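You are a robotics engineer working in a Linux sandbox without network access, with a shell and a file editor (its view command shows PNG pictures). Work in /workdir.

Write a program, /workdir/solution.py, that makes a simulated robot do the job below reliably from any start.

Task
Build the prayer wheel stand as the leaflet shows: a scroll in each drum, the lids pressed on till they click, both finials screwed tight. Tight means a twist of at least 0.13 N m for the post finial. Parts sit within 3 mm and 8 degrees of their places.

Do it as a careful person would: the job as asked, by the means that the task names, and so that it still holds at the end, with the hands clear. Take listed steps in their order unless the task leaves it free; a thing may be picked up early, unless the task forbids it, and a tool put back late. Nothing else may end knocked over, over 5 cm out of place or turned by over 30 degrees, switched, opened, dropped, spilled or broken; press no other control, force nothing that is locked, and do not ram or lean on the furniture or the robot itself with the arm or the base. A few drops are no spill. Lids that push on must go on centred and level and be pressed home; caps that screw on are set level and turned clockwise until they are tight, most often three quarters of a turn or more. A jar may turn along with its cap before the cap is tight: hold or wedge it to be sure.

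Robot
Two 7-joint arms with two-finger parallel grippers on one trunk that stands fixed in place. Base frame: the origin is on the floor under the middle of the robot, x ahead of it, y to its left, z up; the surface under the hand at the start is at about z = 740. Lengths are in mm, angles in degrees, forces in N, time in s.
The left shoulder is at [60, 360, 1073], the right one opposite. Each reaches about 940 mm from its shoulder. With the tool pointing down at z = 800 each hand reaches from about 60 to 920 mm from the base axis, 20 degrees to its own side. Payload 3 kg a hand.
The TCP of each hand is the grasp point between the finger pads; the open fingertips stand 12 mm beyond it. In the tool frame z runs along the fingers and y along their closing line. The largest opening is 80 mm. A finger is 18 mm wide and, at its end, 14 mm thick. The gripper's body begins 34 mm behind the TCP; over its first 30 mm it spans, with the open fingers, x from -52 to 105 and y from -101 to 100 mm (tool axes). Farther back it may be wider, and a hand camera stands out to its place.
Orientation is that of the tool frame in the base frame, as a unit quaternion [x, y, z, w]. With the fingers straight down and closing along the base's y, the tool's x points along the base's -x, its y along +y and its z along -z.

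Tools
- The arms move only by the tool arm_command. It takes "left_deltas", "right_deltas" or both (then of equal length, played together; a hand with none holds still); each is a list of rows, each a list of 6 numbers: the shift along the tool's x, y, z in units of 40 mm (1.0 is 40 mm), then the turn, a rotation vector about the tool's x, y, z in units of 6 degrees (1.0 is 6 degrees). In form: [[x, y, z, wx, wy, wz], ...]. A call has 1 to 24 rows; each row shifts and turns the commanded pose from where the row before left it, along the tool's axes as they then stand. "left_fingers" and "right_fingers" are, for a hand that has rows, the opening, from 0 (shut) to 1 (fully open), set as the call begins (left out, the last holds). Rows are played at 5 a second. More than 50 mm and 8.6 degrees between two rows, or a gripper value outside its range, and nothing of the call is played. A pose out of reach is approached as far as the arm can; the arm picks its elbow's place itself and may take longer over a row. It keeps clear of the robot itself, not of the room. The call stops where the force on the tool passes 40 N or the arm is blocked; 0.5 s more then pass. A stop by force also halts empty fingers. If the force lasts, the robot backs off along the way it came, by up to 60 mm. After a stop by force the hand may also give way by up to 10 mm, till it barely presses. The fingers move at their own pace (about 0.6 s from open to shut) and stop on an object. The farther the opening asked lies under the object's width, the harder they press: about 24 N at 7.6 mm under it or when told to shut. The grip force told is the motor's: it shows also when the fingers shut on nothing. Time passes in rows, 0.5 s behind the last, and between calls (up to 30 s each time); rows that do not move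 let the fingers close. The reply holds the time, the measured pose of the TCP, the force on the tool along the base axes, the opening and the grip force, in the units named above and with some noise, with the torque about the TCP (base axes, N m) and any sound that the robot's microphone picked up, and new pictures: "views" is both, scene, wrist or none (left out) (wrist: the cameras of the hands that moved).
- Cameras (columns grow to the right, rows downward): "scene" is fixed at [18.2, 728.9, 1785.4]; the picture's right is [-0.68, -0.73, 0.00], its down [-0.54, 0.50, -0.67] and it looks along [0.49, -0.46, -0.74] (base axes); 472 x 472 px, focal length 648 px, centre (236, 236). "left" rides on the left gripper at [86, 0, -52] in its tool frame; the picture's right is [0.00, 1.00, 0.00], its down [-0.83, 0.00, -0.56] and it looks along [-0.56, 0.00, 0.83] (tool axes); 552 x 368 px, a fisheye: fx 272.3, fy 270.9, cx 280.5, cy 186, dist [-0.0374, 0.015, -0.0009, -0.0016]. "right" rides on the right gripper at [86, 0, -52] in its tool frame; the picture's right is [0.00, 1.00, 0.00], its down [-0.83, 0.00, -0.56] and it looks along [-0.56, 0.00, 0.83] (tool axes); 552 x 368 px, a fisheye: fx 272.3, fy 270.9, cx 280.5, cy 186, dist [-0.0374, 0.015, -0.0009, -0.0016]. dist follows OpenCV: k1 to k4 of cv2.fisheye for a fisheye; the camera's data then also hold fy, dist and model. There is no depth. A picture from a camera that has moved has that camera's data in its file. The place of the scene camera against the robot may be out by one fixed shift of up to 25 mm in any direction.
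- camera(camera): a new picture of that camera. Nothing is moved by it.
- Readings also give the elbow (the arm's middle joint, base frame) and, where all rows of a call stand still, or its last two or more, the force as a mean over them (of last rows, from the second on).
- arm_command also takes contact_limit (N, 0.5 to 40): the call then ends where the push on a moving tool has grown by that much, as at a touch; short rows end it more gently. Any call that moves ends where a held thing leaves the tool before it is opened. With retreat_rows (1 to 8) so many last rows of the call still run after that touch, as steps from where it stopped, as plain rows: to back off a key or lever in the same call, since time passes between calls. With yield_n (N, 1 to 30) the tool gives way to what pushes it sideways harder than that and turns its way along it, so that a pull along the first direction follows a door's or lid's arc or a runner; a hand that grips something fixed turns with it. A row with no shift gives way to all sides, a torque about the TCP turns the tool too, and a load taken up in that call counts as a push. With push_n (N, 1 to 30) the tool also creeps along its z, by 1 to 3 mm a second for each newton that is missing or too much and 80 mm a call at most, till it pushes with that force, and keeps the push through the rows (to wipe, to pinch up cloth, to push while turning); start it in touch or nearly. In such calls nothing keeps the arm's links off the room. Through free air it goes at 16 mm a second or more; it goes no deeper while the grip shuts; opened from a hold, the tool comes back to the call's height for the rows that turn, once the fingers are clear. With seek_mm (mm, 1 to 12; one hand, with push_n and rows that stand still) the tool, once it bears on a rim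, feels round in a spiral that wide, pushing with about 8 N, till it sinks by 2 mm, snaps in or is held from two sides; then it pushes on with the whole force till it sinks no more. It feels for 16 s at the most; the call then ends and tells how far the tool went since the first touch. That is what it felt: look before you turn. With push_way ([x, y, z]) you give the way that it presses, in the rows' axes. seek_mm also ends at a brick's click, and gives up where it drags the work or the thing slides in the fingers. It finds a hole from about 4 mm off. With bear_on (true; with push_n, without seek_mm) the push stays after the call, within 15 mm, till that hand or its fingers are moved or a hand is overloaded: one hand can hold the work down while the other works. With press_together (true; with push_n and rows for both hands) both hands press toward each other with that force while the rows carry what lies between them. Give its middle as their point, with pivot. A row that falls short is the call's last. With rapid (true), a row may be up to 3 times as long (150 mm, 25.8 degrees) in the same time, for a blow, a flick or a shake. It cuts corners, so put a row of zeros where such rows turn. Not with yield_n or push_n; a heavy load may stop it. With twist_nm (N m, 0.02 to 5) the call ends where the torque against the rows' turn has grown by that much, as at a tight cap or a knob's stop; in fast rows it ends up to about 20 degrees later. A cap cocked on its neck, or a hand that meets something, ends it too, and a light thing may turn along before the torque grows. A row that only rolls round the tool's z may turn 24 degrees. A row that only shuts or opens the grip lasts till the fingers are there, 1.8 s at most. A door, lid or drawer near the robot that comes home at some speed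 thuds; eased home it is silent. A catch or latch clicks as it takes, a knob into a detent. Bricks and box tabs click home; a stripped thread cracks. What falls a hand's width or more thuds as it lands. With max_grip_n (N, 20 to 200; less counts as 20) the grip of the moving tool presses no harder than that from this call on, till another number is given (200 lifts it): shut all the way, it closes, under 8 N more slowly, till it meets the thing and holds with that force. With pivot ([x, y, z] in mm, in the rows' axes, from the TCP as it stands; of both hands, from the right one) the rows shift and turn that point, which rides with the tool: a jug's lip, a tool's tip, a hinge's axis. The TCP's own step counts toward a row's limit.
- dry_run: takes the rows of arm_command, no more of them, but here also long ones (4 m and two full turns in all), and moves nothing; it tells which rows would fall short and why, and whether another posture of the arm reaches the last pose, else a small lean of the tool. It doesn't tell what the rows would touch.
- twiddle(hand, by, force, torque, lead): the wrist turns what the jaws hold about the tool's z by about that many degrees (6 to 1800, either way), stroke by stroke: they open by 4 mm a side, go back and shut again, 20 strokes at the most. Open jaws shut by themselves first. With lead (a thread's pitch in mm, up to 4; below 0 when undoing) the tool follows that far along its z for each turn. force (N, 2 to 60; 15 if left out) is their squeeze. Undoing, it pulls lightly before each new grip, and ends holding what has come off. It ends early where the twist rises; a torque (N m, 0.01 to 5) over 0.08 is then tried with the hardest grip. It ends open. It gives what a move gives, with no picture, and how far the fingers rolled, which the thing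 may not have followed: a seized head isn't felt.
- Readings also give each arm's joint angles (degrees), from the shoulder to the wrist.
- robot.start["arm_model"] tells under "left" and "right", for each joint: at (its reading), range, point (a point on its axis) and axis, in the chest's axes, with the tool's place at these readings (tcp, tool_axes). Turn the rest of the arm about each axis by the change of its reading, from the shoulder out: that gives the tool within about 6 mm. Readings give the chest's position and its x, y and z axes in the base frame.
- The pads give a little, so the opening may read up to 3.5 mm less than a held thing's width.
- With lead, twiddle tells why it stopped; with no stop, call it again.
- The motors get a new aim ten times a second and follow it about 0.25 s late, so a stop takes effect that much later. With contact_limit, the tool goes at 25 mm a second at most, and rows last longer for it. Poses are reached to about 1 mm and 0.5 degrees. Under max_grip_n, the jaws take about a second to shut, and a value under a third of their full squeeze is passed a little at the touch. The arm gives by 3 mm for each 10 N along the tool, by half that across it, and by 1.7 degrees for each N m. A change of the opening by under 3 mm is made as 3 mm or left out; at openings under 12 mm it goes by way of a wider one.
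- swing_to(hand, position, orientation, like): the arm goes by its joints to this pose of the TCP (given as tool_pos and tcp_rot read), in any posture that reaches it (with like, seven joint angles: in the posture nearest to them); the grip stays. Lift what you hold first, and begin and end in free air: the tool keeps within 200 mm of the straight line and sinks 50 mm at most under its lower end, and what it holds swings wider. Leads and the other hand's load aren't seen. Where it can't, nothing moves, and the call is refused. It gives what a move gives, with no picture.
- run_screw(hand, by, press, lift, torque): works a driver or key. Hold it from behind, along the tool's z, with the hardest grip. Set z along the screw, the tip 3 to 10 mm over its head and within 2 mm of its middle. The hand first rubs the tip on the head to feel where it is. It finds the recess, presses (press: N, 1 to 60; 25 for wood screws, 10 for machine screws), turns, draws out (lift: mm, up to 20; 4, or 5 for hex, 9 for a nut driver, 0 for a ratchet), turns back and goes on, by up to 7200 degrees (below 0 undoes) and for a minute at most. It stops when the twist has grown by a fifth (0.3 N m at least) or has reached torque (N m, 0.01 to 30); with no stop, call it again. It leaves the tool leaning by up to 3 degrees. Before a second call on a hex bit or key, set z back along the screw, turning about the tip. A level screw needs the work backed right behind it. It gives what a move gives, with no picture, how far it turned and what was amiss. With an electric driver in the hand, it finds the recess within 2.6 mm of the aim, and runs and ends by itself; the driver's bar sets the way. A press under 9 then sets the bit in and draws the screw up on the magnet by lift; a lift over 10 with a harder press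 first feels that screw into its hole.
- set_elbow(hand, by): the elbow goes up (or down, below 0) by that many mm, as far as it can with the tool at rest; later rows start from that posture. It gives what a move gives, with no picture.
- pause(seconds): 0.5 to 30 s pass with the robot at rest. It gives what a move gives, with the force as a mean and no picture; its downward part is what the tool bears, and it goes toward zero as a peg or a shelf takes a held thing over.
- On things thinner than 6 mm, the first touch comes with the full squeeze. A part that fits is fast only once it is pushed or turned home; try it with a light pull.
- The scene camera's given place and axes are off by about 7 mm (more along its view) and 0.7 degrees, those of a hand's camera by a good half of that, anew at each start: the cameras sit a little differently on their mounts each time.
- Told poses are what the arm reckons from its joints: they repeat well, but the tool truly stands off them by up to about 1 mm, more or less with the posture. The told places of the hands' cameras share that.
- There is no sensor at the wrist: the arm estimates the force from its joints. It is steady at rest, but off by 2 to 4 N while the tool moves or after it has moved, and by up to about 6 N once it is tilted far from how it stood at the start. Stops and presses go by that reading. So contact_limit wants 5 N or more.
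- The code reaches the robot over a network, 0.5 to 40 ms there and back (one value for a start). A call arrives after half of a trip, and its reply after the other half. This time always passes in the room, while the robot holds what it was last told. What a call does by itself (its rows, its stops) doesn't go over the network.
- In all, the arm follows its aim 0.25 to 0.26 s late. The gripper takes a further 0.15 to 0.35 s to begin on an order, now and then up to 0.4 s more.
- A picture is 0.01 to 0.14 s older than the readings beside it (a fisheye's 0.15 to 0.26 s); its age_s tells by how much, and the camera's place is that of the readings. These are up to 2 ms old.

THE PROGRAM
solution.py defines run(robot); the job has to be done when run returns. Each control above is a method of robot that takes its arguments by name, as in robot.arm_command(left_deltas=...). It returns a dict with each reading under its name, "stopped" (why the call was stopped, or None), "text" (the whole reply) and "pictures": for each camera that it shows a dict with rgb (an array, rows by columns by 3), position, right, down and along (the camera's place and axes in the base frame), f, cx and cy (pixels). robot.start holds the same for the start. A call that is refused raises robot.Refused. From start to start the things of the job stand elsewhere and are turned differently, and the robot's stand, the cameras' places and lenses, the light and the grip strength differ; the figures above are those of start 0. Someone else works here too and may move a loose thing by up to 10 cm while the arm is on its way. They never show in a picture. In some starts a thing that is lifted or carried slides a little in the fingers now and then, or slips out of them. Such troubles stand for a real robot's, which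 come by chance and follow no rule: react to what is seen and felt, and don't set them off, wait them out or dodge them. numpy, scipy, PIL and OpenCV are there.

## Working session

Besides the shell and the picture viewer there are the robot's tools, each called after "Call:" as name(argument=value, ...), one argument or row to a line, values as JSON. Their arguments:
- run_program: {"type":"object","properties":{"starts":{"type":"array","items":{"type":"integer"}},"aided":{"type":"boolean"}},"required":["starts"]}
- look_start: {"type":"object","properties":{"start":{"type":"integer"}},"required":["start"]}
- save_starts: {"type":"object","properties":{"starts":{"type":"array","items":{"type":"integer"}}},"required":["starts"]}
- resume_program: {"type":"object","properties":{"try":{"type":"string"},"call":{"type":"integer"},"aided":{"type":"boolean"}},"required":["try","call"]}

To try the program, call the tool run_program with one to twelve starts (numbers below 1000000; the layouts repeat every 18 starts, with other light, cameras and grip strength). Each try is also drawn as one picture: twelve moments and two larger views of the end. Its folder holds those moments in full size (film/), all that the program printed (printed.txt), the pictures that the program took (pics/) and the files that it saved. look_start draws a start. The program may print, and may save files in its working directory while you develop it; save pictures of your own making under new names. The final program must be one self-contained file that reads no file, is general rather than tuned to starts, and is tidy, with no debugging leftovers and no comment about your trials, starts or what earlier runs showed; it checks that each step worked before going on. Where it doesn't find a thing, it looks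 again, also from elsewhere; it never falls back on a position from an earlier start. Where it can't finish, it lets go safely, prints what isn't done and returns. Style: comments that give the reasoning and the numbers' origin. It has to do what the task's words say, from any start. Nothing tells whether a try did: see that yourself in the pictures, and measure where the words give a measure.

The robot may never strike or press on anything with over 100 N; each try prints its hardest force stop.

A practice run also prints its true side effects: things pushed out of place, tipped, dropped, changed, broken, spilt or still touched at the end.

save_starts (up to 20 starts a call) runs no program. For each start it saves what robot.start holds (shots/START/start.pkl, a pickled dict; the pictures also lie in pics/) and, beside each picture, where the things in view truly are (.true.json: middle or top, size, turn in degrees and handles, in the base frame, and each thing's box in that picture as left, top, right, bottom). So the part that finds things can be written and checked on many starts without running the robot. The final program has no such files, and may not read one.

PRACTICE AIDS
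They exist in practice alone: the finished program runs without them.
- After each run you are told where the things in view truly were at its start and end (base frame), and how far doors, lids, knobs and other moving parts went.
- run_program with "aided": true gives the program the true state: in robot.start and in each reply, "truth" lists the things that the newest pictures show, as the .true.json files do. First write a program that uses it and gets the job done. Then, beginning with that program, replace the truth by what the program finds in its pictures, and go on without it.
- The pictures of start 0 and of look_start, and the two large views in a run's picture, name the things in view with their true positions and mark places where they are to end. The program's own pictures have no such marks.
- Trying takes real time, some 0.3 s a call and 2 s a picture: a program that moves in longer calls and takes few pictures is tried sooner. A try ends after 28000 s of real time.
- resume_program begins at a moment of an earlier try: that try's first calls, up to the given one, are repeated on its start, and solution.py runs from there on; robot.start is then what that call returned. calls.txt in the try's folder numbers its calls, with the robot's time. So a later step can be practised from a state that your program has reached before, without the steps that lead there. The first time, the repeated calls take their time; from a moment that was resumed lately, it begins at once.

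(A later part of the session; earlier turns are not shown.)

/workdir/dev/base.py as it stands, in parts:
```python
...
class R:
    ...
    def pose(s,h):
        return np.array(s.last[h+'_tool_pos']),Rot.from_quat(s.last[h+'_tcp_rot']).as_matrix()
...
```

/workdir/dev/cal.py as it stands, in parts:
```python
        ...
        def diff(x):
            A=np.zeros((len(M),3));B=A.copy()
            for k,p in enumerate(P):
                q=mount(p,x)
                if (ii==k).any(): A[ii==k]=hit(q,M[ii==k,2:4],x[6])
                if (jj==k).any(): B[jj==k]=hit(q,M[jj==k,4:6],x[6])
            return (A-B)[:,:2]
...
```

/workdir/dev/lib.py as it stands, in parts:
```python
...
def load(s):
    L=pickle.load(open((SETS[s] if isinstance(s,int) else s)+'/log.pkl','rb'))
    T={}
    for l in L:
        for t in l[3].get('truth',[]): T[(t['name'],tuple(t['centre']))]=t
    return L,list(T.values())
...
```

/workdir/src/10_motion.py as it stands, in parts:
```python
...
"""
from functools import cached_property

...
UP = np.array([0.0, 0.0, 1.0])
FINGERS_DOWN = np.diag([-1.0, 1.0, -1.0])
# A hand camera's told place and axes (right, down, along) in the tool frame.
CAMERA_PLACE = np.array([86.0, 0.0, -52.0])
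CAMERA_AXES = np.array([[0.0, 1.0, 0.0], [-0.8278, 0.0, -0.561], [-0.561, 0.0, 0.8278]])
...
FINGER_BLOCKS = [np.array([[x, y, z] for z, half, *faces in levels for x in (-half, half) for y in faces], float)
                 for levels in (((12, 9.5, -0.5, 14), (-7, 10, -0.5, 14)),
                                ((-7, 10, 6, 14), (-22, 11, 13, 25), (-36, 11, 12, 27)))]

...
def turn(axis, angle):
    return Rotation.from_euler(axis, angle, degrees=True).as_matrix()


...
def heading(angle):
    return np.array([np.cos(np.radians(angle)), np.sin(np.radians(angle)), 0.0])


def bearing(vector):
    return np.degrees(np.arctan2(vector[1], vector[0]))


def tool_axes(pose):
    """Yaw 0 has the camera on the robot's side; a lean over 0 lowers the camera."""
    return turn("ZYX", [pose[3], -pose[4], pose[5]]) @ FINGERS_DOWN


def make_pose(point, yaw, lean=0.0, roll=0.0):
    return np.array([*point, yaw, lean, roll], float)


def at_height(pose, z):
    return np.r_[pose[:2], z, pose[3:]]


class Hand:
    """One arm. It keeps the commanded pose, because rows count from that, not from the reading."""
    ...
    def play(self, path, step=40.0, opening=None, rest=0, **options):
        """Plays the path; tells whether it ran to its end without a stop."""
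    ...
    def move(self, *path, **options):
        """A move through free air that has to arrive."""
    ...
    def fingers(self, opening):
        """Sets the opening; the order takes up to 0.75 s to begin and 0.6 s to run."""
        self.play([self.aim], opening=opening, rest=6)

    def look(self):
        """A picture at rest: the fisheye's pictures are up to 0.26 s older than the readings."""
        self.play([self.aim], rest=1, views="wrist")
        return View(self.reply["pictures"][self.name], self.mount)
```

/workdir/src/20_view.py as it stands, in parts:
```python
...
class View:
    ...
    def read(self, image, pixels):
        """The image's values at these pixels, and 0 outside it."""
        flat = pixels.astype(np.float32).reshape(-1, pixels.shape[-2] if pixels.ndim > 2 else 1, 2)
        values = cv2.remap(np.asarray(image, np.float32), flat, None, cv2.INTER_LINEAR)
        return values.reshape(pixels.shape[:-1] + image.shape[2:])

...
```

```bash
cd /workdir; sed -i 's/CAMERA_PLACE = np.array(\[86.0, 0.0, -52.0\])/CAMERA_PLACE = np.array([86.2, -0.7, -52.7])/' src/10_motion.py
cat > dev/mech.py <<'E'
import pickle
LOG=[]
def show(h,tag):
    r=h.reply
    extra={k:v for k,v in r.items() if not k.startswith(('left','right','chest')) and k not in('pictures','text','truth','time')}
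    print(f"{tag:14s} t={r['time']:.0f} pose",h.pose.round(1).tolist(),'F',h.force.tolist(),'T',r[h.name+'_ft_torque'],'op',h.opening,extra)
def shot(h,tag):
    v=h.look(); LOG.append((tag,h.name,v.picture,{k:x for k,x in h.reply.items() if k!='pictures'})); return h.reply.get('truth',[])
def near(T,name,p):
    c=[t for t in T if name in t['name']]
    return min(c,key=lambda t:np.linalg.norm(np.array(t['centre'][:2])-p[:2]))
def pick(h,name,p,z,yaw,width):
    p=np.array(p,float)
    h.move(at_height(h.aim,930),make_pose((p[0],p[1],930),yaw),opening=min(80,width+24))
    for i in range(3):
        h.move(make_pose((p[0],p[1],z+50),yaw))
        t=near(shot(h,'pre '+name),name,p); q=np.array(t['centre'])
        if np.linalg.norm(q[:2]-p[:2])<1.5:
            h.move(make_pose((p[0],p[1],z),yaw),step=15)
            t=near(shot(h,'at '+name),name,p); q=np.array(t['centre'])
            if np.linalg.norm(q[:2]-p[:2])<1.5: break
        print('moved',p,q); p=q
        h.move(at_height(h.aim,900),make_pose((p[0],p[1],900),yaw))
    h.fingers(0); show(h,'grip '+name)
    h.move(at_height(h.aim,930))
def thread(h,name,axle,below,zrel,width,off=(0,0),top=855):
    yaw=-90*h.side
    a=np.array(axle,float)+off
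    h.move(make_pose((a[0],a[1],930),yaw),make_pose((a[0],a[1],top+below+6),yaw))
    t=near(shot(h,'hover '+name),name,a); show(h,'hover'); print('   truth',t['centre'],t['tilt'])
    ok=h.play([make_pose((a[0],a[1],zrel),yaw)],step=5,contact_limit=8); show(h,'down')
    if not ok:
        print(h.reply['text'][:300])
        h.play([h.aim],rest=3,push_n=8,seek_mm=4); show(h,'seek'); print(h.reply['text'][:400])
        h.aim=h.pose.copy()
        ok=h.play([at_height(h.aim,zrel)],step=5,contact_limit=8); show(h,'down')
    shot(h,'in '+name)
def release(h,name,width):
    h.fingers(min(80,width+10)); show(h,'open')
    h.move(at_height(h.aim,900)); t=near(shot(h,'after '+name),name,h.pose); print('   truth',t['centre'],t['tilt'],t.get('foot_top_z'))
def park(h):
    h.move(at_height(h.aim,950),make_pose((480,480*h.side,1000),0))
AX=[(700,222),(700,150),(700,78)]
E
cat > dev/r1.py <<'E'
def run(robot):
    L,R=Hand(robot,'left'),Hand(robot,'right')
    try:
        park(R)
        for p,a,off in (((624,-29),AX[0],(0,0)),((627,-77),AX[1],(2.5,0))):
            pick(L,'ring',p,753.5,-45,22); thread(L,'ring',a,13.5,825,22,off); release(L,'ring',22)
        park(L)
        pick(R,'ring',(710,-243),753.5,45,22); thread(R,'ring',AX[2],13.5,830,22); release(R,'ring',22)
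        park(R)
        for n,p,a in (('blue',(709,390),AX[0]),('red',(598,441),AX[1]),('green',(697,509),AX[2])):
            pick(L,n,p,787,0,53); thread(L,n,a,47,830,53); release(L,n,53)
    finally:
        pickle.dump(LOG,open('log.pkl','wb'))
E
cat src/10_motion.py src/20_view.py dev/mech.py dev/r1.py > solution.py
```

```text
(no output)
```

Call:
run_program(
  starts=[0],
  aided=true,
)

```text
start 0: the program crashed; ended at 7 s after 3 calls; force stops 1, the hardest at 76 N; side effects: none; picture: runs/010_start0/film.png
truly, at the start (base frame, mm): shell bearing ring middle [627.0, -77.0, 744.0], turned 99.0 degrees; blue prayer drum middle [709.0, 390.0, 765.0], turned 55.0 degrees; mantra scroll middle [545.0, 516.0, 760.0], turned 3.0 degrees; shell bearing ring middle [710.0, -243.0, 744.0], turned 15.0 degrees; red prayer drum middle [598.0, 441.0, 765.0], turned 6.0 degrees; mantra scroll middle [511.0, 401.0, 760.0], turned -148.0 degrees; shell bearing ring middle [624.0, -29.0, 744.0], turned -44.0 degrees; green prayer drum middle [697.0, 509.0, 765.0], turned 130.0 degrees; mantra scroll middle [818.0, 416.0, 760.0], turned 158.0 degrees; top beam middle [597.0, 211.0, 747.0], turned -98.0 degrees; drum lid middle [802.0, 124.0, 753.0], turned 165.0 degrees; drum lid middle [635.0, -243.0, 753.0], turned 95.0 degrees; drum lid middle [625.0, -162.0, 753.0], turned 113.0 degrees; post finial middle [520.0, 211.0, 753.0], turned -18.0 degrees; post finial middle [703.0, -91.0, 753.0], turned 137.0 degrees; wheel stand base middle [700.0, 150.0, 805.0], turned -90.0 degrees
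truly, at the end (base frame, mm): shell bearing ring middle [627.0, -77.0, 744.0], turned 99.0 degrees; blue prayer drum middle [709.0, 390.0, 765.0], turned 55.0 degrees; mantra scroll middle [545.0, 516.0, 760.0], turned 3.0 degrees; shell bearing ring middle [710.0, -243.0, 744.0], turned 15.0 degrees; red prayer drum middle [598.0, 441.0, 765.0], turned 6.0 degrees; mantra scroll middle [511.0, 401.0, 760.0], turned -148.0 degrees; shell bearing ring middle [624.0, -29.0, 744.0], turned -44.0 degrees; green prayer drum middle [697.0, 509.0, 765.0], turned 130.0 degrees; mantra scroll middle [818.0, 416.0, 760.0], turned 158.0 degrees; top beam middle [597.0, 211.0, 747.0], turned -98.0 degrees; drum lid middle [802.0, 124.0, 753.0], turned 165.0 degrees; drum lid middle [635.0, -243.0, 753.0], turned 95.0 degrees; drum lid middle [625.0, -162.0, 753.0], turned 113.0 degrees; post finial middle [520.0, 211.0, 753.0], turned -18.0 degrees; post finial middle [703.0, -91.0, 753.0], turned 137.0 degrees; wheel stand base middle [700.0, 150.0, 805.0], turned -90.0 degrees
Traceback (most recent call last):
  File "solution.py", line 252, in run
    pick(L,'ring',p,753.5,-45,22); thread(L,'ring',a,13.5,825,22,off); release(L,'ring',22)
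    ~~~~^^^^^^^^^^^^^^^^^^^^^^^^^
  File "solution.py", line 219, in pick
    h.move(make_pose((p[0],p[1],z+50),yaw))
    ~~~~~~^^^^^^^^^^^^^^^^^^^^^^^^^^^^^^^^^
  File "solution.py", line 110, in move
    raise Trouble(f"the {self.name} hand was stopped: {self.reply['stopped']}")
<run_path>.Trouble: the left hand was stopped: stopped in row 4 (left hand): the force on the tool passed its limit at 76 N (the readings are from after the stop); the commanded pose is now the measured one
```

```bash
cd /workdir; python3 - <<'E'
import pickle,numpy as np
st=pickle.load(open('shots/0/start.pkl','rb'))
print(st.keys())
m=st['arm_model']['left']
print(m if not isinstance(m,dict) else '\n'.join(f'{k}: {v}' for k,v in m.items()))
for s in range(18):
    st=pickle.load(open(f'shots/{s}/start.pkl','rb'))
    print(s,st['chest position'],st['left_tool_pos'],st['right_tool_pos'],st['left_joint angles'])
E
cat runs/010_start0/calls.txt
```

```text
dict_keys(['stopped', 'text', 'time', 'left_tool_pos', 'left_tcp_rot', 'left_force', 'left_ft_torque', 'left_opening', 'left_grip_force', 'left_joint angles', 'left_elbow', 'right_tool_pos', 'right_tcp_rot', 'right_force', 'right_ft_torque', 'right_opening', 'right_grip_force', 'right_joint angles', 'right_elbow', 'chest position', 'chest axes', 'pictures', 'arm_model'])
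at: [13.12, -11.52, 5.18, 132.0, 1.19, 59.54, 17.52]
range: [[-164.0, 164.0], [-99.0, 99.0], [-164.0, 164.0], [6.0, 174.0], [-164.0, 164.0], [-33.0, 179.0], [-209.0, 119.0]]
point: [[60.0, 360.0, 0.0], [60.0, 360.0, 0.0], [-1.5, 374.3, 309.6], [75.3, 348.8, 326.0], [430.0, 234.6, 202.1], [430.0, 234.6, 202.1], [513.8, 208.0, 95.0]]
axis: [[0.0, 0.0, -1.0], [0.227, 0.9739, 0.0], [0.1945, -0.0453, -0.9799], [0.3122, 0.9498, 0.018], [-0.8212, 0.2603, 0.5079], [0.3022, 0.9532, 0.0002], [0.001, -0.0005, 1.0]]
slides: [False, False, False, False, False, False, False]
tcp: [513.7, 208.1, -5.0]
tool_axes: [[-1.0, 0.0012, 0.001], [0.0012, 1.0, 0.0005], [-0.001, 0.0005, -1.0]]
0 [-0.1, 0.0, 1073.0] [513.7, 208.1, 1068.2] [608.3, -285.0, 1072.9] [13.1, -11.5, 5.2, 132.0, 1.2, 59.5, 17.5]
1 [-0.0, 0.1, 1073.1] [515.5, 294.6, 1036.8] [478.8, -77.0, 1008.8] [3.6, -12.7, 4.4, 138.1, 1.2, 54.5, 7.2]
2 [0.2, -0.0, 1073.1] [562.2, 264.5, 1021.7] [573.7, -196.0, 1071.9] [3.7, -3.0, 7.0, 129.8, 0.4, 53.0, 10.4]
3 [-0.2, -0.0, 1073.0] [535.5, 36.8, 1073.8] [444.2, -381.4, 1011.8] [26.5, 4.6, 7.9, 112.5, -0.7, 62.9, 34.7]
4 [0.2, 0.0, 1072.8] [519.9, 274.0, 1008.8] [530.2, -122.4, 1053.6] [5.4, -9.1, 5.1, 138.8, 1.0, 50.2, 9.7]
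5 [-0.0, -0.2, 1073.1] [568.1, 211.4, 1094.5] [531.7, -216.4, 1021.7] [9.9, -4.1, 6.2, 119.8, 0.5, 64.3, 16.0]
6 [-0.0, 0.1, 1072.9] [588.5, 218.6, 1014.1] [507.5, -184.9, 1032.0] [9.7, 3.4, 5.3, 123.1, -0.4, 53.4, 15.3]
7 [0.0, 0.0, 1073.1] [511.4, 129.5, 1075.8] [499.1, -194.6, 1035.9] [21.5, -7.1, 5.4, 126.1, 0.8, 61.0, 26.5]
8 [0.0, 0.1, 1073.0] [467.2, 220.2, 1089.1] [596.5, -289.2, 1075.5] [9.4, -21.3, 8.8, 138.1, 3.6, 63.1, 16.0]
9 [0.1, -0.1, 1072.9] [567.9, 271.1, 1053.1] [676.3, -158.3, 1070.1] [4.4, -4.3, 5.4, 126.4, 0.5, 57.9, 9.5]
10 [-0.0, -0.2, 1073.1] [581.8, 165.8, 998.5] [483.0, -281.7, 989.3] [12.4, 6.2, 8.1, 122.0, -1.1, 51.8, 21.2]
11 [-0.1, -0.1, 1073.0] [456.6, 319.1, 1004.7] [526.3, -143.3, 1013.9] [1.1, -20.9, 4.8, 151.3, 2.2, 49.5, 4.2]
12 [-0.2, -0.1, 1073.0] [567.4, 300.0, 1092.2] [488.8, -238.8, 1022.4] [3.3, -7.1, 3.3, 123.6, 0.5, 63.6, 6.4]
13 [0.1, -0.1, 1073.0] [525.0, 248.6, 1021.8] [596.1, -165.3, 1083.0] [7.4, -8.4, 5.9, 136.0, 1.1, 52.4, 12.6]
14 [0.0, 0.1, 1073.0] [570.5, 97.3, 1000.5] [420.5, -301.5, 992.5] [20.8, 8.8, 6.6, 118.2, -1.3, 53.0, 28.1]
15 [0.1, 0.0, 1072.9] [595.7, 258.8, 989.4] [602.3, -141.4, 1008.4] [5.3, 5.1, 5.5, 125.0, -0.6, 49.9, 11.1]
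16 [-0.0, -0.0, 1073.0] [650.8, 192.8, 1007.8] [492.6, -226.7, 1031.5] [11.8, 14.7, 4.3, 108.8, -1.3, 56.5, 16.7]
17 [-0.0, -0.0, 1073.0] [639.5, 130.5, 1040.5] [520.5, -370.3, 1039.9] [17.6, 14.4, 4.3, 104.2, -1.2, 61.4, 22.4]
1 3.3 s arm_command
2 6.0 s arm_command
3 7.4 s arm_command
```

```bash
cd /workdir; cat > src/30_parts.py <<'E'


# ---------------------------------------------------------------- the kit

@dataclass(frozen=True)
class Kind:
    """A kind of part; heights count from its foot. The sizes were measured on the kit."""
    name: str
    radius: float
    height: float
    grip: float  # height of the TCP in a grip from above
    width: float  # what the fingers close on there
    seat: float  # height of the foot over the table in the finished stand
    pin: float  # height of the tips of the pins that it goes over
    reach: float = 0.0  # half length, where it is not round


AXLE_TIP, STUD_TIP, POST_TOP, BASE_TOP = 115.0, 130.0, 105.5, 20.0
AXLES, POSTS = (-72.0, 0.0, 72.0), (-125.0, 125.0)  # along the base, left to right as the leaflet draws it
RING = Kind("ring", 11.0, 9.0, 13.5, 22.0, 20.0, AXLE_TIP)
DRUMS = tuple(Kind(colour + " drum", 26.5, 50.0, 49.0, 53.0, 29.0, AXLE_TIP) for colour in ("blue", "red", "green"))
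SCROLL = Kind("scroll", 20.0, 40.0, 41.0, 40.0, 32.0, AXLE_TIP)
LID = Kind("lid", 27.0, 25.0, 26.0, 18.0, 74.5, AXLE_TIP)
BEAM = Kind("beam", 16.0, 14.0, 13.5, 32.0, POST_TOP, STUD_TIP, 147.0)
FINIAL = Kind("finial", 13.0, 36.0, 15.0, 26.0, 119.5, STUD_TIP)


@dataclass(eq=False)
class Part:
    """A part's pose is that of its foot. One that lies on its side has a lean of 90 degrees."""
    kind: Kind
    pose: np.ndarray

    @property
    def lying(self):
        return abs(self.pose[4]) > 45

    @property
    def middle(self):
        return self.pose[:3] + axes_of(self.pose)[:, 2] * self.kind.height / 2

    def block(self):
        kind, top = self.kind, self.pose[2]
        if kind.reach:
            return block(self.pose, top + kind.height, 0, (kind.reach, kind.radius), self.pose[3])
        if self.lying:
            return block(self.middle, top + kind.radius, 0, (kind.height / 2, kind.radius), self.pose[3])
        return block(self.pose, top + kind.height, kind.radius)
E
cat > src/40_plan.py <<'E'


# ---------------------------------------------------------------- clearance and reach

def block(centre, top, radius, half=(0.0, 0.0), yaw=0.0):
    """An obstacle: an upright prism whose footprint is a box grown by a radius."""
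    return np.array([centre[0], centre[1], *heading(yaw)[:2], *half, radius, top])


def gaps(points, blocks):
    """The distance of each point from each block."""
    x, y = (points[:, None, i] - blocks[:, i] for i in (0, 1))
    along = np.maximum(np.abs(x * blocks[:, 2] + y * blocks[:, 3]) - blocks[:, 4], 0)
    across = np.maximum(np.abs(y * blocks[:, 2] - x * blocks[:, 3]) - blocks[:, 5], 0)
    return np.hypot(np.maximum(np.hypot(along, across) - blocks[:, 6], 0),
                    np.maximum(points[:, None, 2] - blocks[:, 7], 0))


def shell(corners, spacing):
    """Points on the faces of a solid with eight corners."""
    corners = np.reshape(corners, (2, 2, 2, 3))
    counts = [int(np.linalg.norm(np.diff(corners, axis=i), axis=-1).max() / spacing) + 2 for i in range(3)]
    weights = [np.linspace([1, 0], [0, 1], count) for count in counts]
    face = np.ones(counts, bool)
    face[1:-1, 1:-1, 1:-1] = False
    return np.einsum("ai,bj,ck,ijkd->abcd", *weights, corners)[face]


def box(*spans):
    return np.stack(np.meshgrid(*spans, indexing="ij"), -1).astype(float)


FINGER = np.vstack([shell(corners, 7) for corners in FINGER_BLOCKS])
# The gripper's body, its plug, its camera with the stick, and the flange, in the tool frame.
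BODY = np.vstack([shell(box(*spans), 12) for spans in (
    ((-24, 24), (-102, 102), (-100, -34)), ((-52, -24), (-17, 17), (-80, -42)),
    ((72, 110), (-14, 14), (-82, -47)), ((24, 80), (-10, 10), (-100, -66)),
    ((-44, 44), (-44, 44), (-150, -105)), ((-28, 28), (-90, 90), (-150, -110)))])


def wrist(hand, pose):
    """The wrist's middle lies 207 mm behind the TCP and 88 mm aside, towards the shoulder (arm_model)."""
    along = tool_axes(pose)[:, 2]
    behind = pose[:3] - 207 * along
    aside = np.cross(along, np.cross(hand.shoulder - behind, along))
    return behind, behind + 88 * aside / np.linalg.norm(aside)


def strain(hand, pose):
    """Over 0 where the arm would be too long, too short or at the end of its last joint."""
    length = np.linalg.norm(wrist(hand, pose)[1] - hand.shoulder)
    twist = hand.side * (pose[3] - bearing(pose[:3] - hand.shoulder))
    # Upper arm and forearm span 719 mm at most; the last joint runs from -209 to 119 degrees.
    return max(length - 704, 260 - length, twist - 100, -190 - twist)


def clearance(hand, pose, opening, blocks, table):
    """The least gap round the hand. The body's gaps count 6 mm less, as it should pass wider."""
    fingers = FINGER + [0, opening / 2, 0]
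    behind, middle = wrist(hand, pose)
    forearm = middle + (hand.shoulder + 250 * UP - middle) * np.linspace(0, 0.4, 5)[:, None]
    points = np.vstack([pose[:3] + np.vstack([fingers, fingers * [1, -1, 1], BODY]) @ tool_axes(pose).T,
                        behind, forearm])
    padding = np.repeat([0.0, 6.0, 70.0], [2 * len(FINGER), len(BODY), 6])
    over_table = (points[:, 2] - table - padding)[2 * len(FINGER):].min() + 12
    near = blocks[gaps(pose[None, :3], blocks)[0] < 330]
    return min((gaps(points, near) - padding[:, None]).min(initial=99.0), over_table)
E
python3 - <<'E'
import re
s=open('/workdir/src/10_motion.py').read()
s=s.replace("from functools import cached_property","from dataclasses import dataclass\nfrom functools import cached_property")
s=s.replace('''def tool_axes(pose):
    """Yaw 0 has the camera on the robot's side; a lean over 0 lowers the camera."""
    return turn("ZYX", [pose[3], -pose[4], pose[5]]) @ FINGERS_DOWN
''','''def axes_of(pose):
    return turn("ZYX", [pose[3], -pose[4], pose[5]])


def tool_axes(pose):
    """Yaw 0 has the camera on the robot's side; a lean over 0 lowers the camera."""
    return axes_of(pose) @ FINGERS_DOWN
''')
open('/workdir/src/10_motion.py','w').write(s)
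E
cat > dev/mech.py <<'E'
import pickle
LOG=[]
KIND={'shell bearing ring':RING,'blue prayer drum':DRUMS[0],'red prayer drum':DRUMS[1],'green prayer drum':DRUMS[2],'mantra scroll':SCROLL,'drum lid':LID,'top beam':BEAM,'post finial':FINIAL}
def topart(t):
    k=KIND[t['name']]; c=np.array(t['centre'])
    if k is FINIAL and t['tilt']>45: return Part(k,make_pose(c-heading(t['yaw'])*18,t['yaw']+180,90))
    return Part(k,make_pose((c[0],c[1],t['foot_top_z'][0]),t['yaw']))
class W: parts=[]; base=None
def update(T):
    for t in T:
        if 'base' in t['name']: W.base=np.array(t['centre'])
        if t['name'] not in KIND: continue
        p=topart(t)
        W.parts=[q for q in W.parts if not(q.kind is p.kind and np.linalg.norm((q.middle-p.middle)[:2])<12)]+[p]
def blocks(skip=None):
    b=W.base
    B=[block(b,760,0,(150,45),-90)]+[block(b+[0,d,0],855,3) for d in AXLES]+[block(b+[0,d,0],z,r) for d in POSTS for z,r in((870,3),(846,11))]
    return np.array(B+[p.block() for p in W.parts if skip is None or np.linalg.norm((p.middle-skip)[:2])>12])
def show(h,tag):
    r=h.reply
    extra={k:v for k,v in r.items() if not k.startswith(('left','right','chest')) and k not in('pictures','text','truth','time') and v}
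    print(f"{tag:14s} t={r['time']:.0f}",h.pose.round(1).tolist(),'F',h.force.tolist(),'T',r[h.name+'_ft_torque'],'op',h.opening,extra)
def shot(h,tag):
    v=h.look(); LOG.append((tag,h.name,v.picture,{k:x for k,x in h.reply.items() if k!='pictures'})); return h.reply.get('truth',[])
def near(T,kind,p):
    c=[t for t in T if KIND.get(t['name']) is kind]
    return min(c,key=lambda t:np.linalg.norm(np.array(t['centre'][:2])-p[:2]))
def pick(h,kind,p,yaws=None):
    p=np.array([p[0],p[1],740+kind.grip],float); op=min(80,max(kind.width,2*kind.radius*(kind is LID)*0)+22)
    for i in range(3):
        az=bearing(p-h.shoulder); B=blocks(p)
        c=[make_pose(p,y) for y in (yaws or az+np.arange(-90,91,15))]
        sc=[min(clearance(h,q,op,B,740),20)-abs(q[3]-az)/50-10*max(0,strain(h,q)) for q in c]
        g=c[int(np.argmax(sc))]; print('grasp',g.round(),round(max(sc),1))
        h.move(at_height(h.aim,940),at_height(g,940),opening=op)
        h.move(at_height(g,g[2]+50),step=25)
        q=np.array(near(shot(h,'pre '+kind.name),kind,p)['centre'])
        if np.linalg.norm(q[:2]-p[:2])<1.5:
            h.move(g,step=15)
            q=np.array(near(shot(h,'at '+kind.name),kind,p)['centre'])
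            if np.linalg.norm(q[:2]-p[:2])<1.5: break
        print('moved',p,q); update(h.reply['truth']); p[:2]=q[:2]
    h.fingers(0); show(h,'grip '+kind.name)
    W.parts=[q for q in W.parts if np.linalg.norm((q.middle-p)[:2])>12]
    h.move(at_height(h.aim,g[2]+60)); shot(h,'held '+kind.name)
    h.move(at_height(h.aim,940))
def thread(h,kind,dy,zrel,off=(0,0)):
    yaw=-90*h.side
    a=W.base[:2]+[0,dy]+off
    h.move(make_pose((a[0],a[1],940),yaw),make_pose((a[0],a[1],740+kind.pin+kind.grip+6),yaw),step=25)
    t=near(shot(h,'hover '+kind.name),kind,a); show(h,'hover'); print('   truth',t['centre'],t['tilt'])
    ok=h.play([make_pose((a[0],a[1],zrel),yaw)],step=5,contact_limit=7); show(h,'down')
    if not ok and h.pose[2]>740+kind.pin+kind.grip-6:
        h.play([h.aim],rest=3,push_n=8,seek_mm=4); show(h,'seek'); print(h.reply['text'][:400])
        h.aim=h.pose.copy()
        ok=h.play([at_height(h.aim,zrel)],step=5,contact_limit=7); show(h,'down')
    t=near(shot(h,'in '+kind.name),kind,a); print('   truth',t['centre'],t['tilt'])
def release(h,kind):
    h.fingers(min(80,kind.width+10)); show(h,'open')
    h.move(at_height(h.aim,900)); t=near(shot(h,'after '+kind.name),kind,h.pose); print('   truth',t['centre'],t['tilt'],t.get('foot_top_z'))
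def park(h):
    h.move(at_height(h.aim,950),make_pose((480,480*h.side,1000),0))
def begin(robot):
    update(robot.start['truth'])
    return Hand(robot,'left'),Hand(robot,'right')
E
cat > dev/r1.py <<'E'
def run(robot):
    L,R=begin(robot)
    try:
        park(R)
        for p,a,off in (((624,-29),72,(0,0)),((627,-77),0,(2.5,0))):
            pick(L,RING,p); thread(L,RING,a,825,off); release(L,RING)
        park(L)
        pick(R,RING,(710,-243)); thread(R,RING,-72,830); release(R,RING)
        park(R)
        for n,p,a,off in zip(DRUMS,((709,390),(598,441),(697,509)),(72,0,-72),((0,0),(0,1.5),(3,0))):
            pick(L,n,p); thread(L,n,a,830 if a<0 else 825,off); release(L,n)
        for p,a,off in zip(((511,401),(545,516),(818,416)),(72,0,-72),((0,0),(0,1.5),(3,0))):
            pick(L,SCROLL,p); thread(L,SCROLL,a,833,off); release(L,SCROLL)
    finally:
        pickle.dump(LOG,open('log.pkl','wb'))
E
cat src/[1-4]*.py dev/mech.py dev/r1.py > solution.py; python3 -c "
exec(open('solution.py').read()); print(len(FINGER),len(BODY))"
```

```text
Traceback (most recent call last):
  File "<string>", line 2, in <module>
    exec(open('solution.py').read()); print(len(FINGER),len(BODY))
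    ~~~~^^^^^^^^^^^^^^^^^^^^^^^^^^^^
  File "<string>", line 289, in <module>
  File "<string>", line 277, in shell
ValueError: cannot reshape array of size 36 into shape (2,2,2,3)
```

Call:
run_program(
  starts=[0],
  aided=true,
)

```text
start 0: the program crashed; ended at 0 s after 0 calls; force stops 0; side effects: none; picture: runs/011_start0/film.png
truly, at the start (base frame, mm): shell bearing ring middle [627.0, -77.0, 744.0], turned 99.0 degrees; blue prayer drum middle [709.0, 390.0, 765.0], turned 55.0 degrees; mantra scroll middle [545.0, 516.0, 760.0], turned 3.0 degrees; shell bearing ring middle [710.0, -243.0, 744.0], turned 15.0 degrees; red prayer drum middle [598.0, 441.0, 765.0], turned 6.0 degrees; mantra scroll middle [511.0, 401.0, 760.0], turned -148.0 degrees; shell bearing ring middle [624.0, -29.0, 744.0], turned -44.0 degrees; green prayer drum middle [697.0, 509.0, 765.0], turned 130.0 degrees; mantra scroll middle [818.0, 416.0, 760.0], turned 158.0 degrees; top beam middle [597.0, 211.0, 747.0], turned -98.0 degrees; drum lid middle [802.0, 124.0, 753.0], turned 165.0 degrees; drum lid middle [635.0, -243.0, 753.0], turned 95.0 degrees; drum lid middle [625.0, -162.0, 753.0], turned 113.0 degrees; post finial middle [520.0, 211.0, 753.0], turned -18.0 degrees; post finial middle [703.0, -91.0, 753.0], turned 137.0 degrees; wheel stand base middle [700.0, 150.0, 805.0], turned -90.0 degrees
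truly, at the end (base frame, mm): shell bearing ring middle [627.0, -77.0, 744.0], turned 99.0 degrees; blue prayer drum middle [709.0, 390.0, 765.0], turned 55.0 degrees; mantra scroll middle [545.0, 516.0, 760.0], turned 3.0 degrees; shell bearing ring middle [710.0, -243.0, 744.0], turned 15.0 degrees; red prayer drum middle [598.0, 441.0, 765.0], turned 6.0 degrees; mantra scroll middle [511.0, 401.0, 760.0], turned -148.0 degrees; shell bearing ring middle [624.0, -29.0, 744.0], turned -44.0 degrees; green prayer drum middle [697.0, 509.0, 765.0], turned 130.0 degrees; mantra scroll middle [818.0, 416.0, 760.0], turned 158.0 degrees; top beam middle [597.0, 211.0, 747.0], turned -98.0 degrees; drum lid middle [802.0, 124.0, 753.0], turned 165.0 degrees; drum lid middle [635.0, -243.0, 753.0], turned 95.0 degrees; drum lid middle [625.0, -162.0, 753.0], turned 113.0 degrees; post finial middle [520.0, 211.0, 753.0], turned -18.0 degrees; post finial middle [703.0, -91.0, 753.0], turned 137.0 degrees; wheel stand base middle [700.0, 150.0, 805.0], turned -90.0 degrees
Traceback (most recent call last):
  File "solution.py", line 289, in <module>
    FINGER = np.vstack([shell(corners, 7) for corners in FINGER_BLOCKS])
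                        ~~~~~^^^^^^^^^^^^
  File "solution.py", line 277, in shell
    corners = np.reshape(corners, (2, 2, 2, 3))
ValueError: cannot reshape array of size 36 into shape (2,2,2,3)
```

```bash
cd /workdir; python3 - <<'E'
s=open('/workdir/src/10_motion.py').read()
s=s.replace('''                 for levels in (((12, 9.5, -0.5, 14), (-7, 10, -0.5, 14)),
                                ((-7, 10, 6, 14), (-22, 11, 13, 25), (-36, 11, 12, 27)))]''','''                 for levels in (((12, 9.5, -0.5, 14), (-7, 10, -0.5, 14)), ((-7, 10, 6, 14), (-22, 11, 13, 25)),
                                ((-22, 11, 13, 25), (-36, 11, 12, 27)))]''')
open('/workdir/src/10_motion.py','w').write(s)
E
cat src/[1-4]*.py dev/mech.py dev/r1.py > solution.py; python3 -c "
exec(open('solution.py').read()); print(len(FINGER),len(BODY))
import json,time
for c in ('scene','left','right'): update(json.load(open(f'shots/0/pics/000_{c}.true.json'))['things'])
class H: shoulder=np.array([60,360,1073.]); side=1
p=np.array([624,-29,753.5]);B=blocks(p);t=time.time()
print([(y,round(clearance(H,make_pose(p,y),44,B,740),1),round(strain(H,make_pose(p,y)))) for y in range(-135,60,15)],time.time()-t)
print([(q.kind.name,q.pose.round().tolist()) for q in W.parts if q.kind is FINIAL])
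"
```

```text
178 1246
[(-135, np.float64(-6.0), -90), (-120, np.float64(8.0), -96), (-105, np.float64(15.5), -96), (-90, np.float64(13.2), -96), (-75, np.float64(-6.0), -96), (-60, np.float64(-6.0), -96), (-45, np.float64(-6.0), -96), (-30, np.float64(-1.2), -95), (-15, np.float64(0.1), -80), (0, np.float64(1.0), -65), (15, np.float64(0.1), -50), (30, np.float64(2.7), -35), (45, np.float64(11.2), -20)] 0.014967679977416992
[('finial', [503.0, 217.0, 753.0, 162.0, 90.0, 0.0]), ('finial', [716.0, -103.0, 753.0, 317.0, 90.0, 0.0])]
```

Call:
run_program(
  starts=[0],
  aided=true,
)

```text
start 0: the program ran to its end; ended at 266 s after 158 calls; force stops 0; side effects: none; picture: runs/012_start0/film.png
truly, at the start (base frame, mm): shell bearing ring middle [627.0, -77.0, 744.0], turned 99.0 degrees; blue prayer drum middle [709.0, 390.0, 765.0], turned 55.0 degrees; mantra scroll middle [545.0, 516.0, 760.0], turned 3.0 degrees; shell bearing ring middle [710.0, -243.0, 744.0], turned 15.0 degrees; red prayer drum middle [598.0, 441.0, 765.0], turned 6.0 degrees; mantra scroll middle [511.0, 401.0, 760.0], turned -148.0 degrees; shell bearing ring middle [624.0, -29.0, 744.0], turned -44.0 degrees; green prayer drum middle [697.0, 509.0, 765.0], turned 130.0 degrees; mantra scroll middle [818.0, 416.0, 760.0], turned 158.0 degrees; top beam middle [597.0, 211.0, 747.0], turned -98.0 degrees; drum lid middle [802.0, 124.0, 753.0], turned 165.0 degrees; drum lid middle [635.0, -243.0, 753.0], turned 95.0 degrees; drum lid middle [625.0, -162.0, 753.0], turned 113.0 degrees; post finial middle [520.0, 211.0, 753.0], turned -18.0 degrees; post finial middle [703.0, -91.0, 753.0], turned 137.0 degrees; wheel stand base middle [700.0, 150.0,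 805.0], turned -90.0 degrees
truly, at the end (base frame, mm): blue prayer drum middle [701.0, 221.0, 796.0], turned -68.0 degrees; mantra scroll middle [699.0, 151.0, 795.0], turned -104.0 degrees; red prayer drum middle [701.0, 151.0, 796.0], turned -93.0 degrees; mantra scroll middle [700.0, 222.0, 795.0], turned 117.0 degrees; green prayer drum middle [702.0, 78.0, 796.0], turned 23.0 degrees; mantra scroll middle [703.0, 77.0, 795.0], turned 57.0 degrees; top beam middle [597.0, 211.0, 747.0], turned -98.0 degrees; drum lid middle [802.0, 124.0, 753.0], turned 165.0 degrees; drum lid middle [635.0, -243.0, 753.0], turned 95.0 degrees; drum lid middle [625.0, -162.0, 753.0], turned 113.0 degrees; post finial middle [520.0, 211.0, 753.0], turned -18.0 degrees; post finial middle [703.0, -91.0, 753.0], turned 137.0 degrees; wheel stand base middle [701.0, 150.0, 805.0], turned -90.0 degrees; leaflet middle [994.0, 229.0, 873.0], turned -82.0 degrees
2.3, 79.0, 825.3]
left_tcp_rot: [0.707, 0.707, -0.001, -0.004]
left_force: [1.3, 2.3, 0.6]
left_mean force: [0.83, 0.96, 1.09]
left_ft_torque: [-0.35, 0.31, 0.21]
left_opening: 52.6
left_grip_force: 23.3
left_joint angles: [3.8, 47.9, 24.3, 88.4, -23.9, 49.3, -53.1]
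left_elbow: [342.2, 307.1, 1228.9]
right_tool_pos: [480.9, -480.5, 999.6]
right_tcp_rot: [-0.002, 1.0, 
down           t=179 [702.2, 78.9, 829.6, -90.0, -0.2, -0.4] F [1.1, -0.5, -1.0] T [-0.01, 0.33, 0.09] op 52.6 {}
   truth [702.0, 78.0, 805.0] 1
open           t=182 [702.2, 78.9, 829.6, -90.0, -0.2, -0.4] F [0.4, -0.5, -0.3] T [-0.04, 0.23, 0.08] op 62.8 {}
   truth [702.0, 78.0, 796.0] 0 [771.0, 821.0]
grasp [511. 401. 781.   5.   0.   0.] 20.0
grip scroll    t=195 [510.9, 401.3, 781.5, 4.9, -0.2, 0.0] F [0.7, 0.8, -0.8] T [-0.08, 0.42, -0.02] op 38.6 {}
hover          t=203 [700.3, 222.3, 902.5, -90.1, -0.2, -0.1] F [0.2, -1.0, -0.1] T [0.07, 0.25, -0.04] op 38.6 {}
   truth [700.0, 222.0, 881.0] 0
down           t=206 [699.8, 222.6, 834.2, -90.1, -0.2, -0.1] F [-0.3, 1.1, 0.4] T [-0.18, 0.22, 0.07] op 38.6 {}
   truth [700.0, 222.0, 812.0] 0
open           t=209 [699.9, 222.7, 833.8, -90.1, -0.2, -0.1] F [-0.2, 1.0, 0.6] T [-0.18, 0.22, 0.08] op 49.9 {}
   truth [700.0, 222.0, 795.0] 0 [775.0, 815.0]
grasp [545. 516. 781.  18.   0.   0.] 20.0
grip scroll    t=222 [544.3, 516.2, 780.4, 17.7, -0.4, -0.1] F [-0.1, -0.4, 1.1] T [-0.05, 0.32, 0.05] op 39.4 {}
hover          t=231 [699.7, 151.5, 902.1, -90.4, 0.2, 0.0] F [-0.2, 0.6, -2.3] T [-0.17, -0.09, 0.2] op 39.4 {}
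   truth [700.0, 150.0, 882.0] 0
down           t=234 [699.6, 151.9, 833.8, -90.4, 0.2, 0.0] F [1.0, 0.0, 1.5] T [-0.04, 0.33, 0.24] op 39.4 {}
   truth [700.0, 151.0, 814.0] 0
open           t=238 [699.6, 152.1, 833.2, -90.3, -0.3, -0.3] F [0.6, -0.1, 2.8] T [0.06, 0.35, 0.1] op 50.3 {}
   truth [699.0, 151.0, 795.0] 0 [775.0, 815.0]
grasp [818. 416. 781.   4.   0.   0.] 20.0
grip scroll    t=250 [817.6, 416.9, 780.1, 4.1, -0.2, -0.1] F [1.5, -1.1, -0.1] T [0.04, 0.46, 0.18] op 38.6 {}
hover          t=258 [703.0, 78.2, 901.5, -89.9, -0.2, 0.0] F [0.5, 0.3, -0.9] T [-0.16, 0.37, 0.14] op 37.8 {}
   truth [703.0, 78.0, 881.0] 0
down           t=262 [702.9, 78.0, 833.2, -89.9, -0.2, 0.0] F [0.1, -0.6, 0.7] T [-0.12, 0.21, 0.16] op 37.8 {}
   truth [703.0, 78.0, 813.0] 1
open           t=264 [702.8, 78.1, 833.3, -89.9, -0.2, 0.0] F [-0.1, -0.4, -0.1] T [-0.1, 0.19, 0.16] op 49.9 {}
   truth [703.0, 77.0, 795.0] 0 [775.0, 815.0]
```

```bash
cd /workdir; grep -v '^left_\|^right_' runs/012_start0/printed.txt | cut -c1-230 | head -75
```

```text
grasp [624. -29. 754. -95.   0.   0.] 16.6
grip ring      t=14 [625.3, -29.0, 753.5, -94.5, -0.0, 0.0] F [0.8, -0.7, 2.1] T [-0.19, 0.34, 0.05] op 21.1 {}
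hover          t=21 [700.0, 222.0, 875.2, -90.0, 0.2, 0.0] F [0.6, -0.4, 0.1] T [-0.06, 0.34, 0.05] op 20.7 {}
   truth [700.0, 221.0, 866.0] 1
down           t=24 [699.9, 221.7, 824.8, -90.0, 0.2, 0.0] F [1.3, 1.4, 2.3] T [-0.06, 0.35, 0.08] op 20.7 {}
   truth [700.0, 221.0, 816.0] 1
open           t=27 [700.0, 221.7, 825.0, -90.0, 0.2, 0.0] F [1.4, 1.2, 2.3] T [-0.06, 0.34, 0.09] op 32.4 {}
   truth [699.0, 221.0, 766.0] 0 [762.0, 771.0]
grasp [627. -77. 754.  37.   0.   0.] 15.1
grip ring      t=40 [627.4, -77.3, 753.6, 37.6, 0.2, -0.2] F [-0.6, -0.3, 1.2] T [0.01, 0.09, 0.01] op 21.1 {}
hover          t=48 [702.3, 149.6, 874.3, -90.0, -0.0, -0.2] F [1.3, 0.2, 0.0] T [-0.09, 0.49, 0.2] op 20.7 {}
   truth [702.0, 149.0, 865.0] 0
down           t=49 [702.6, 150.4, 868.8, -90.1, 0.0, -0.3] F [1.2, 1.2, 1.3] T [-0.1, 0.4, 0.03] op 20.7 {'stopped': "stopped in row 3 (left hand): the force on the tool changed by as much as was asked; the commanded pose now lie
seek           t=54 [701.2, 151.0, 821.6, -90.1, 0.2, 0.2] F [0.5, 0.4, 1.5] T [-0.23, 0.21, 0.16] op 20.7 {'stopped': 'stopped in row 4 (left hand): it sank and bears again, or is held from two sides; the commanded pose is now th
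time: 54.5
down           t=55 [701.1, 150.6, 824.7, -90.1, 0.2, 0.2] F [0.3, -1.5, -0.4] T [0.07, 0.22, 0.06] op 20.7 {}
   truth [701.0, 150.0, 816.0] 0
open           t=58 [701.1, 150.6, 824.6, -90.1, 0.2, 0.2] F [0.4, -1.6, -0.2] T [0.05, 0.22, 0.06] op 32.4 {}
   truth [701.0, 150.0, 766.0] 0 [762.0, 771.0]
grasp [ 710. -243.  754.   10.    0.    0.] 20.0
grip ring      t=73 [710.0, -243.2, 753.7, 10.1, 0.1, -0.0] F [0.0, 0.2, 0.6] T [-0.25, 0.11, -0.03] op 20.7 {}
hover          t=81 [699.9, 78.3, 874.8, 89.8, 0.1, 0.1] F [-0.2, 0.6, 1.0] T [-0.12, 0.06, 0.01] op 20.7 {}
   truth [700.0, 78.0, 866.0] 0
down           t=83 [700.0, 78.1, 829.8, 89.8, 0.1, 0.1] F [0.4, -0.4, 2.5] T [-0.05, 0.19, 0.12] op 20.7 {}
   truth [700.0, 78.0, 821.0] 0
open           t=86 [700.0, 78.0, 829.9, 89.8, 0.1, 0.1] F [0.6, -0.4, 2.8] T [-0.05, 0.22, 0.13] op 31.6 {}
   truth [700.0, 78.0, 766.0] 0 [762.0, 771.0]
grasp [709. 390. 789.  33.   0.   0.] 19.4
grip blue drum t=103 [709.1, 389.5, 788.9, 32.6, 0.1, -0.1] F [0.1, -0.1, 0.3] T [0.09, 0.48, 0.08] op 52.6 {}
hover          t=111 [700.8, 221.6, 909.3, -90.2, -0.2, 0.1] F [1.0, -0.1, -0.1] T [0.0, 0.26, 0.0] op 52.6 {}
   truth [701.0, 221.0, 885.0] 0
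down           t=115 [700.6, 222.0, 824.5, -90.2, -0.2, 0.1] F [1.0, -0.5, 0.5] T [0.1, 0.23, 0.08] op 52.6 {}
   truth [701.0, 222.0, 801.0] 0
open           t=118 [700.7, 222.1, 824.7, -90.2, -0.2, 0.1] F [1.0, -0.4, 1.7] T [0.08, 0.25, 0.11] op 62.8 {}
   truth [701.0, 222.0, 796.0] 0 [771.0, 821.0]
grasp [598. 441. 789.   9.   0.   0.] 20.0
grip red drum  t=131 [597.9, 440.0, 789.0, 8.7, 0.1, -0.0] F [-0.2, -0.2, -0.8] T [0.01, 0.3, -0.05] op 53.0 {}
hover          t=139 [699.6, 152.3, 909.6, -90.0, -0.3, 0.0] F [1.4, -0.7, -0.5] T [0.05, 0.29, 0.14] op 53.0 {}
   truth [700.0, 152.0, 886.0] 0
down           t=143 [700.3, 152.8, 824.9, -90.0, -0.3, 0.0] F [0.4, 2.2, -0.4] T [-0.11, 0.26, 0.21] op 53.0 {}
   truth [700.0, 152.0, 801.0] 2
open           t=147 [700.3, 152.8, 825.0, -90.0, -0.3, 0.0] F [-0.3, 2.3, -0.3] T [-0.18, 0.28, 0.15] op 63.2 {}
   truth [700.0, 151.0, 796.0] 0 [771.0, 821.0]
grasp [697. 509. 789.  13.   0.   0.] 20.0
grip green drum t=159 [696.3, 509.3, 789.2, 13.0, -0.3, 0.0] F [0.1, 0.4, -1.1] T [-0.23, 0.12, 0.08] op 53.0 {}
hover          t=168 [703.1, 78.4, 910.0, -89.8, 0.1, -0.1] F [0.8, -0.6, -0.1] T [0.02, 0.33, 0.02] op 52.6 {}
   truth [703.0, 77.0, 886.0] 1
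down           t=169 [703.3, 78.1, 905.3, -90.0, 0.1, -0.1] F [0.5, -0.8, 0.2] T [0.02, 0.32, 0.06] op 52.6 {'stopped': "stopped in row 3 (left hand): the force on the tool changed by as much as was asked; the commanded pose now l
seek           t=178 [702.3, 79.0, 825.3, -90.0, -0.2, -0.4] F [1.3, 2.3, 0.6] T [-0.35, 0.31, 0.21] op 52.6 {'the left tool went since the first touch': [-1.4, 0.9, -80.0]}
time: 178.2
down           t=179 [702.2, 78.9, 829.6, -90.0, -0.2, -0.4] F [1.1, -0.5, -1.0] T [-0.01, 0.33, 0.09] op 52.6 {}
   truth [702.0, 78.0, 805.0] 1
open           t=182 [702.2, 78.9, 829.6, -90.0, -0.2, -0.4] F [0.4, -0.5, -0.3] T [-0.04, 0.23, 0.08] op 62.8 {}
   truth [702.0, 78.0, 796.0] 0 [771.0, 821.0]
grasp [511. 401. 781.   5.   0.   0.] 20.0
grip scroll    t=195 [510.9, 401.3, 781.5, 4.9, -0.2, 0.0] F [0.7, 0.8, -0.8] T [-0.08, 0.42, -0.02] op 38.6 {}
hover          t=203 [700.3, 222.3, 902.5, -90.1, -0.2, -0.1] F [0.2, -1.0, -0.1] T [0.07, 0.25, -0.04] op 38.6 {}
   truth [700.0, 222.0, 881.0] 0
down           t=206 [699.8, 222.6, 834.2, -90.1, -0.2, -0.1] F [-0.3, 1.1, 0.4] T [-0.18, 0.22, 0.07] op 38.6 {}
   truth [700.0, 222.0, 812.0] 0
open           t=209 [699.9, 222.7, 833.8, -90.1, -0.2, -0.1] F [-0.2, 1.0, 0.6] T [-0.18, 0.22, 0.08] op 49.9 {}
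   truth [700.0, 222.0, 795.0] 0 [775.0, 815.0]
grasp [545. 516. 781.  18.   0.   0.] 20.0
grip scroll    t=222 [544.3, 516.2, 780.4, 17.7, -0.4, -0.1] F [-0.1, -0.4, 1.1] T [-0.05, 0.32, 0.05] op 39.4 {}
hover          t=231 [699.7, 151.5, 902.1, -90.4, 0.2, 0.0] F [-0.2, 0.6, -2.3] T [-0.17, -0.09, 0.2] op 39.4 {}
   truth [700.0, 150.0, 882.0] 0
down           t=234 [699.6, 151.9, 833.8, -90.4, 0.2, 0.0] F [1.0, 0.0, 1.5] T [-0.04, 0.33, 0.24] op 39.4 {}
   truth [700.0, 151.0, 814.0] 0
open           t=238 [699.6, 152.1, 833.2, -90.3, -0.3, -0.3] F [0.6, -0.1, 2.8] T [0.06, 0.35, 0.1] op 50.3 {}
   truth [699.0, 151.0, 795.0] 0 [775.0, 815.0]
grasp [818. 416. 781.   4.   0.   0.] 20.0
grip scroll    t=250 [817.6, 416.9, 780.1, 4.1, -0.2, -0.1] F [1.5, -1.1, -0.1] T [0.04, 0.46, 0.18] op 38.6 {}
hover          t=258 [703.0, 78.2, 901.5, -89.9, -0.2, 0.0] F [0.5, 0.3, -0.9] T [-0.16, 0.37, 0.14] op 37.8 {}
   truth [703.0, 78.0, 881.0] 0
down           t=262 [702.9, 78.0, 833.2, -89.9, -0.2, 0.0] F [0.1, -0.6, 0.7] T [-0.12, 0.21, 0.16] op 37.8 {}
```

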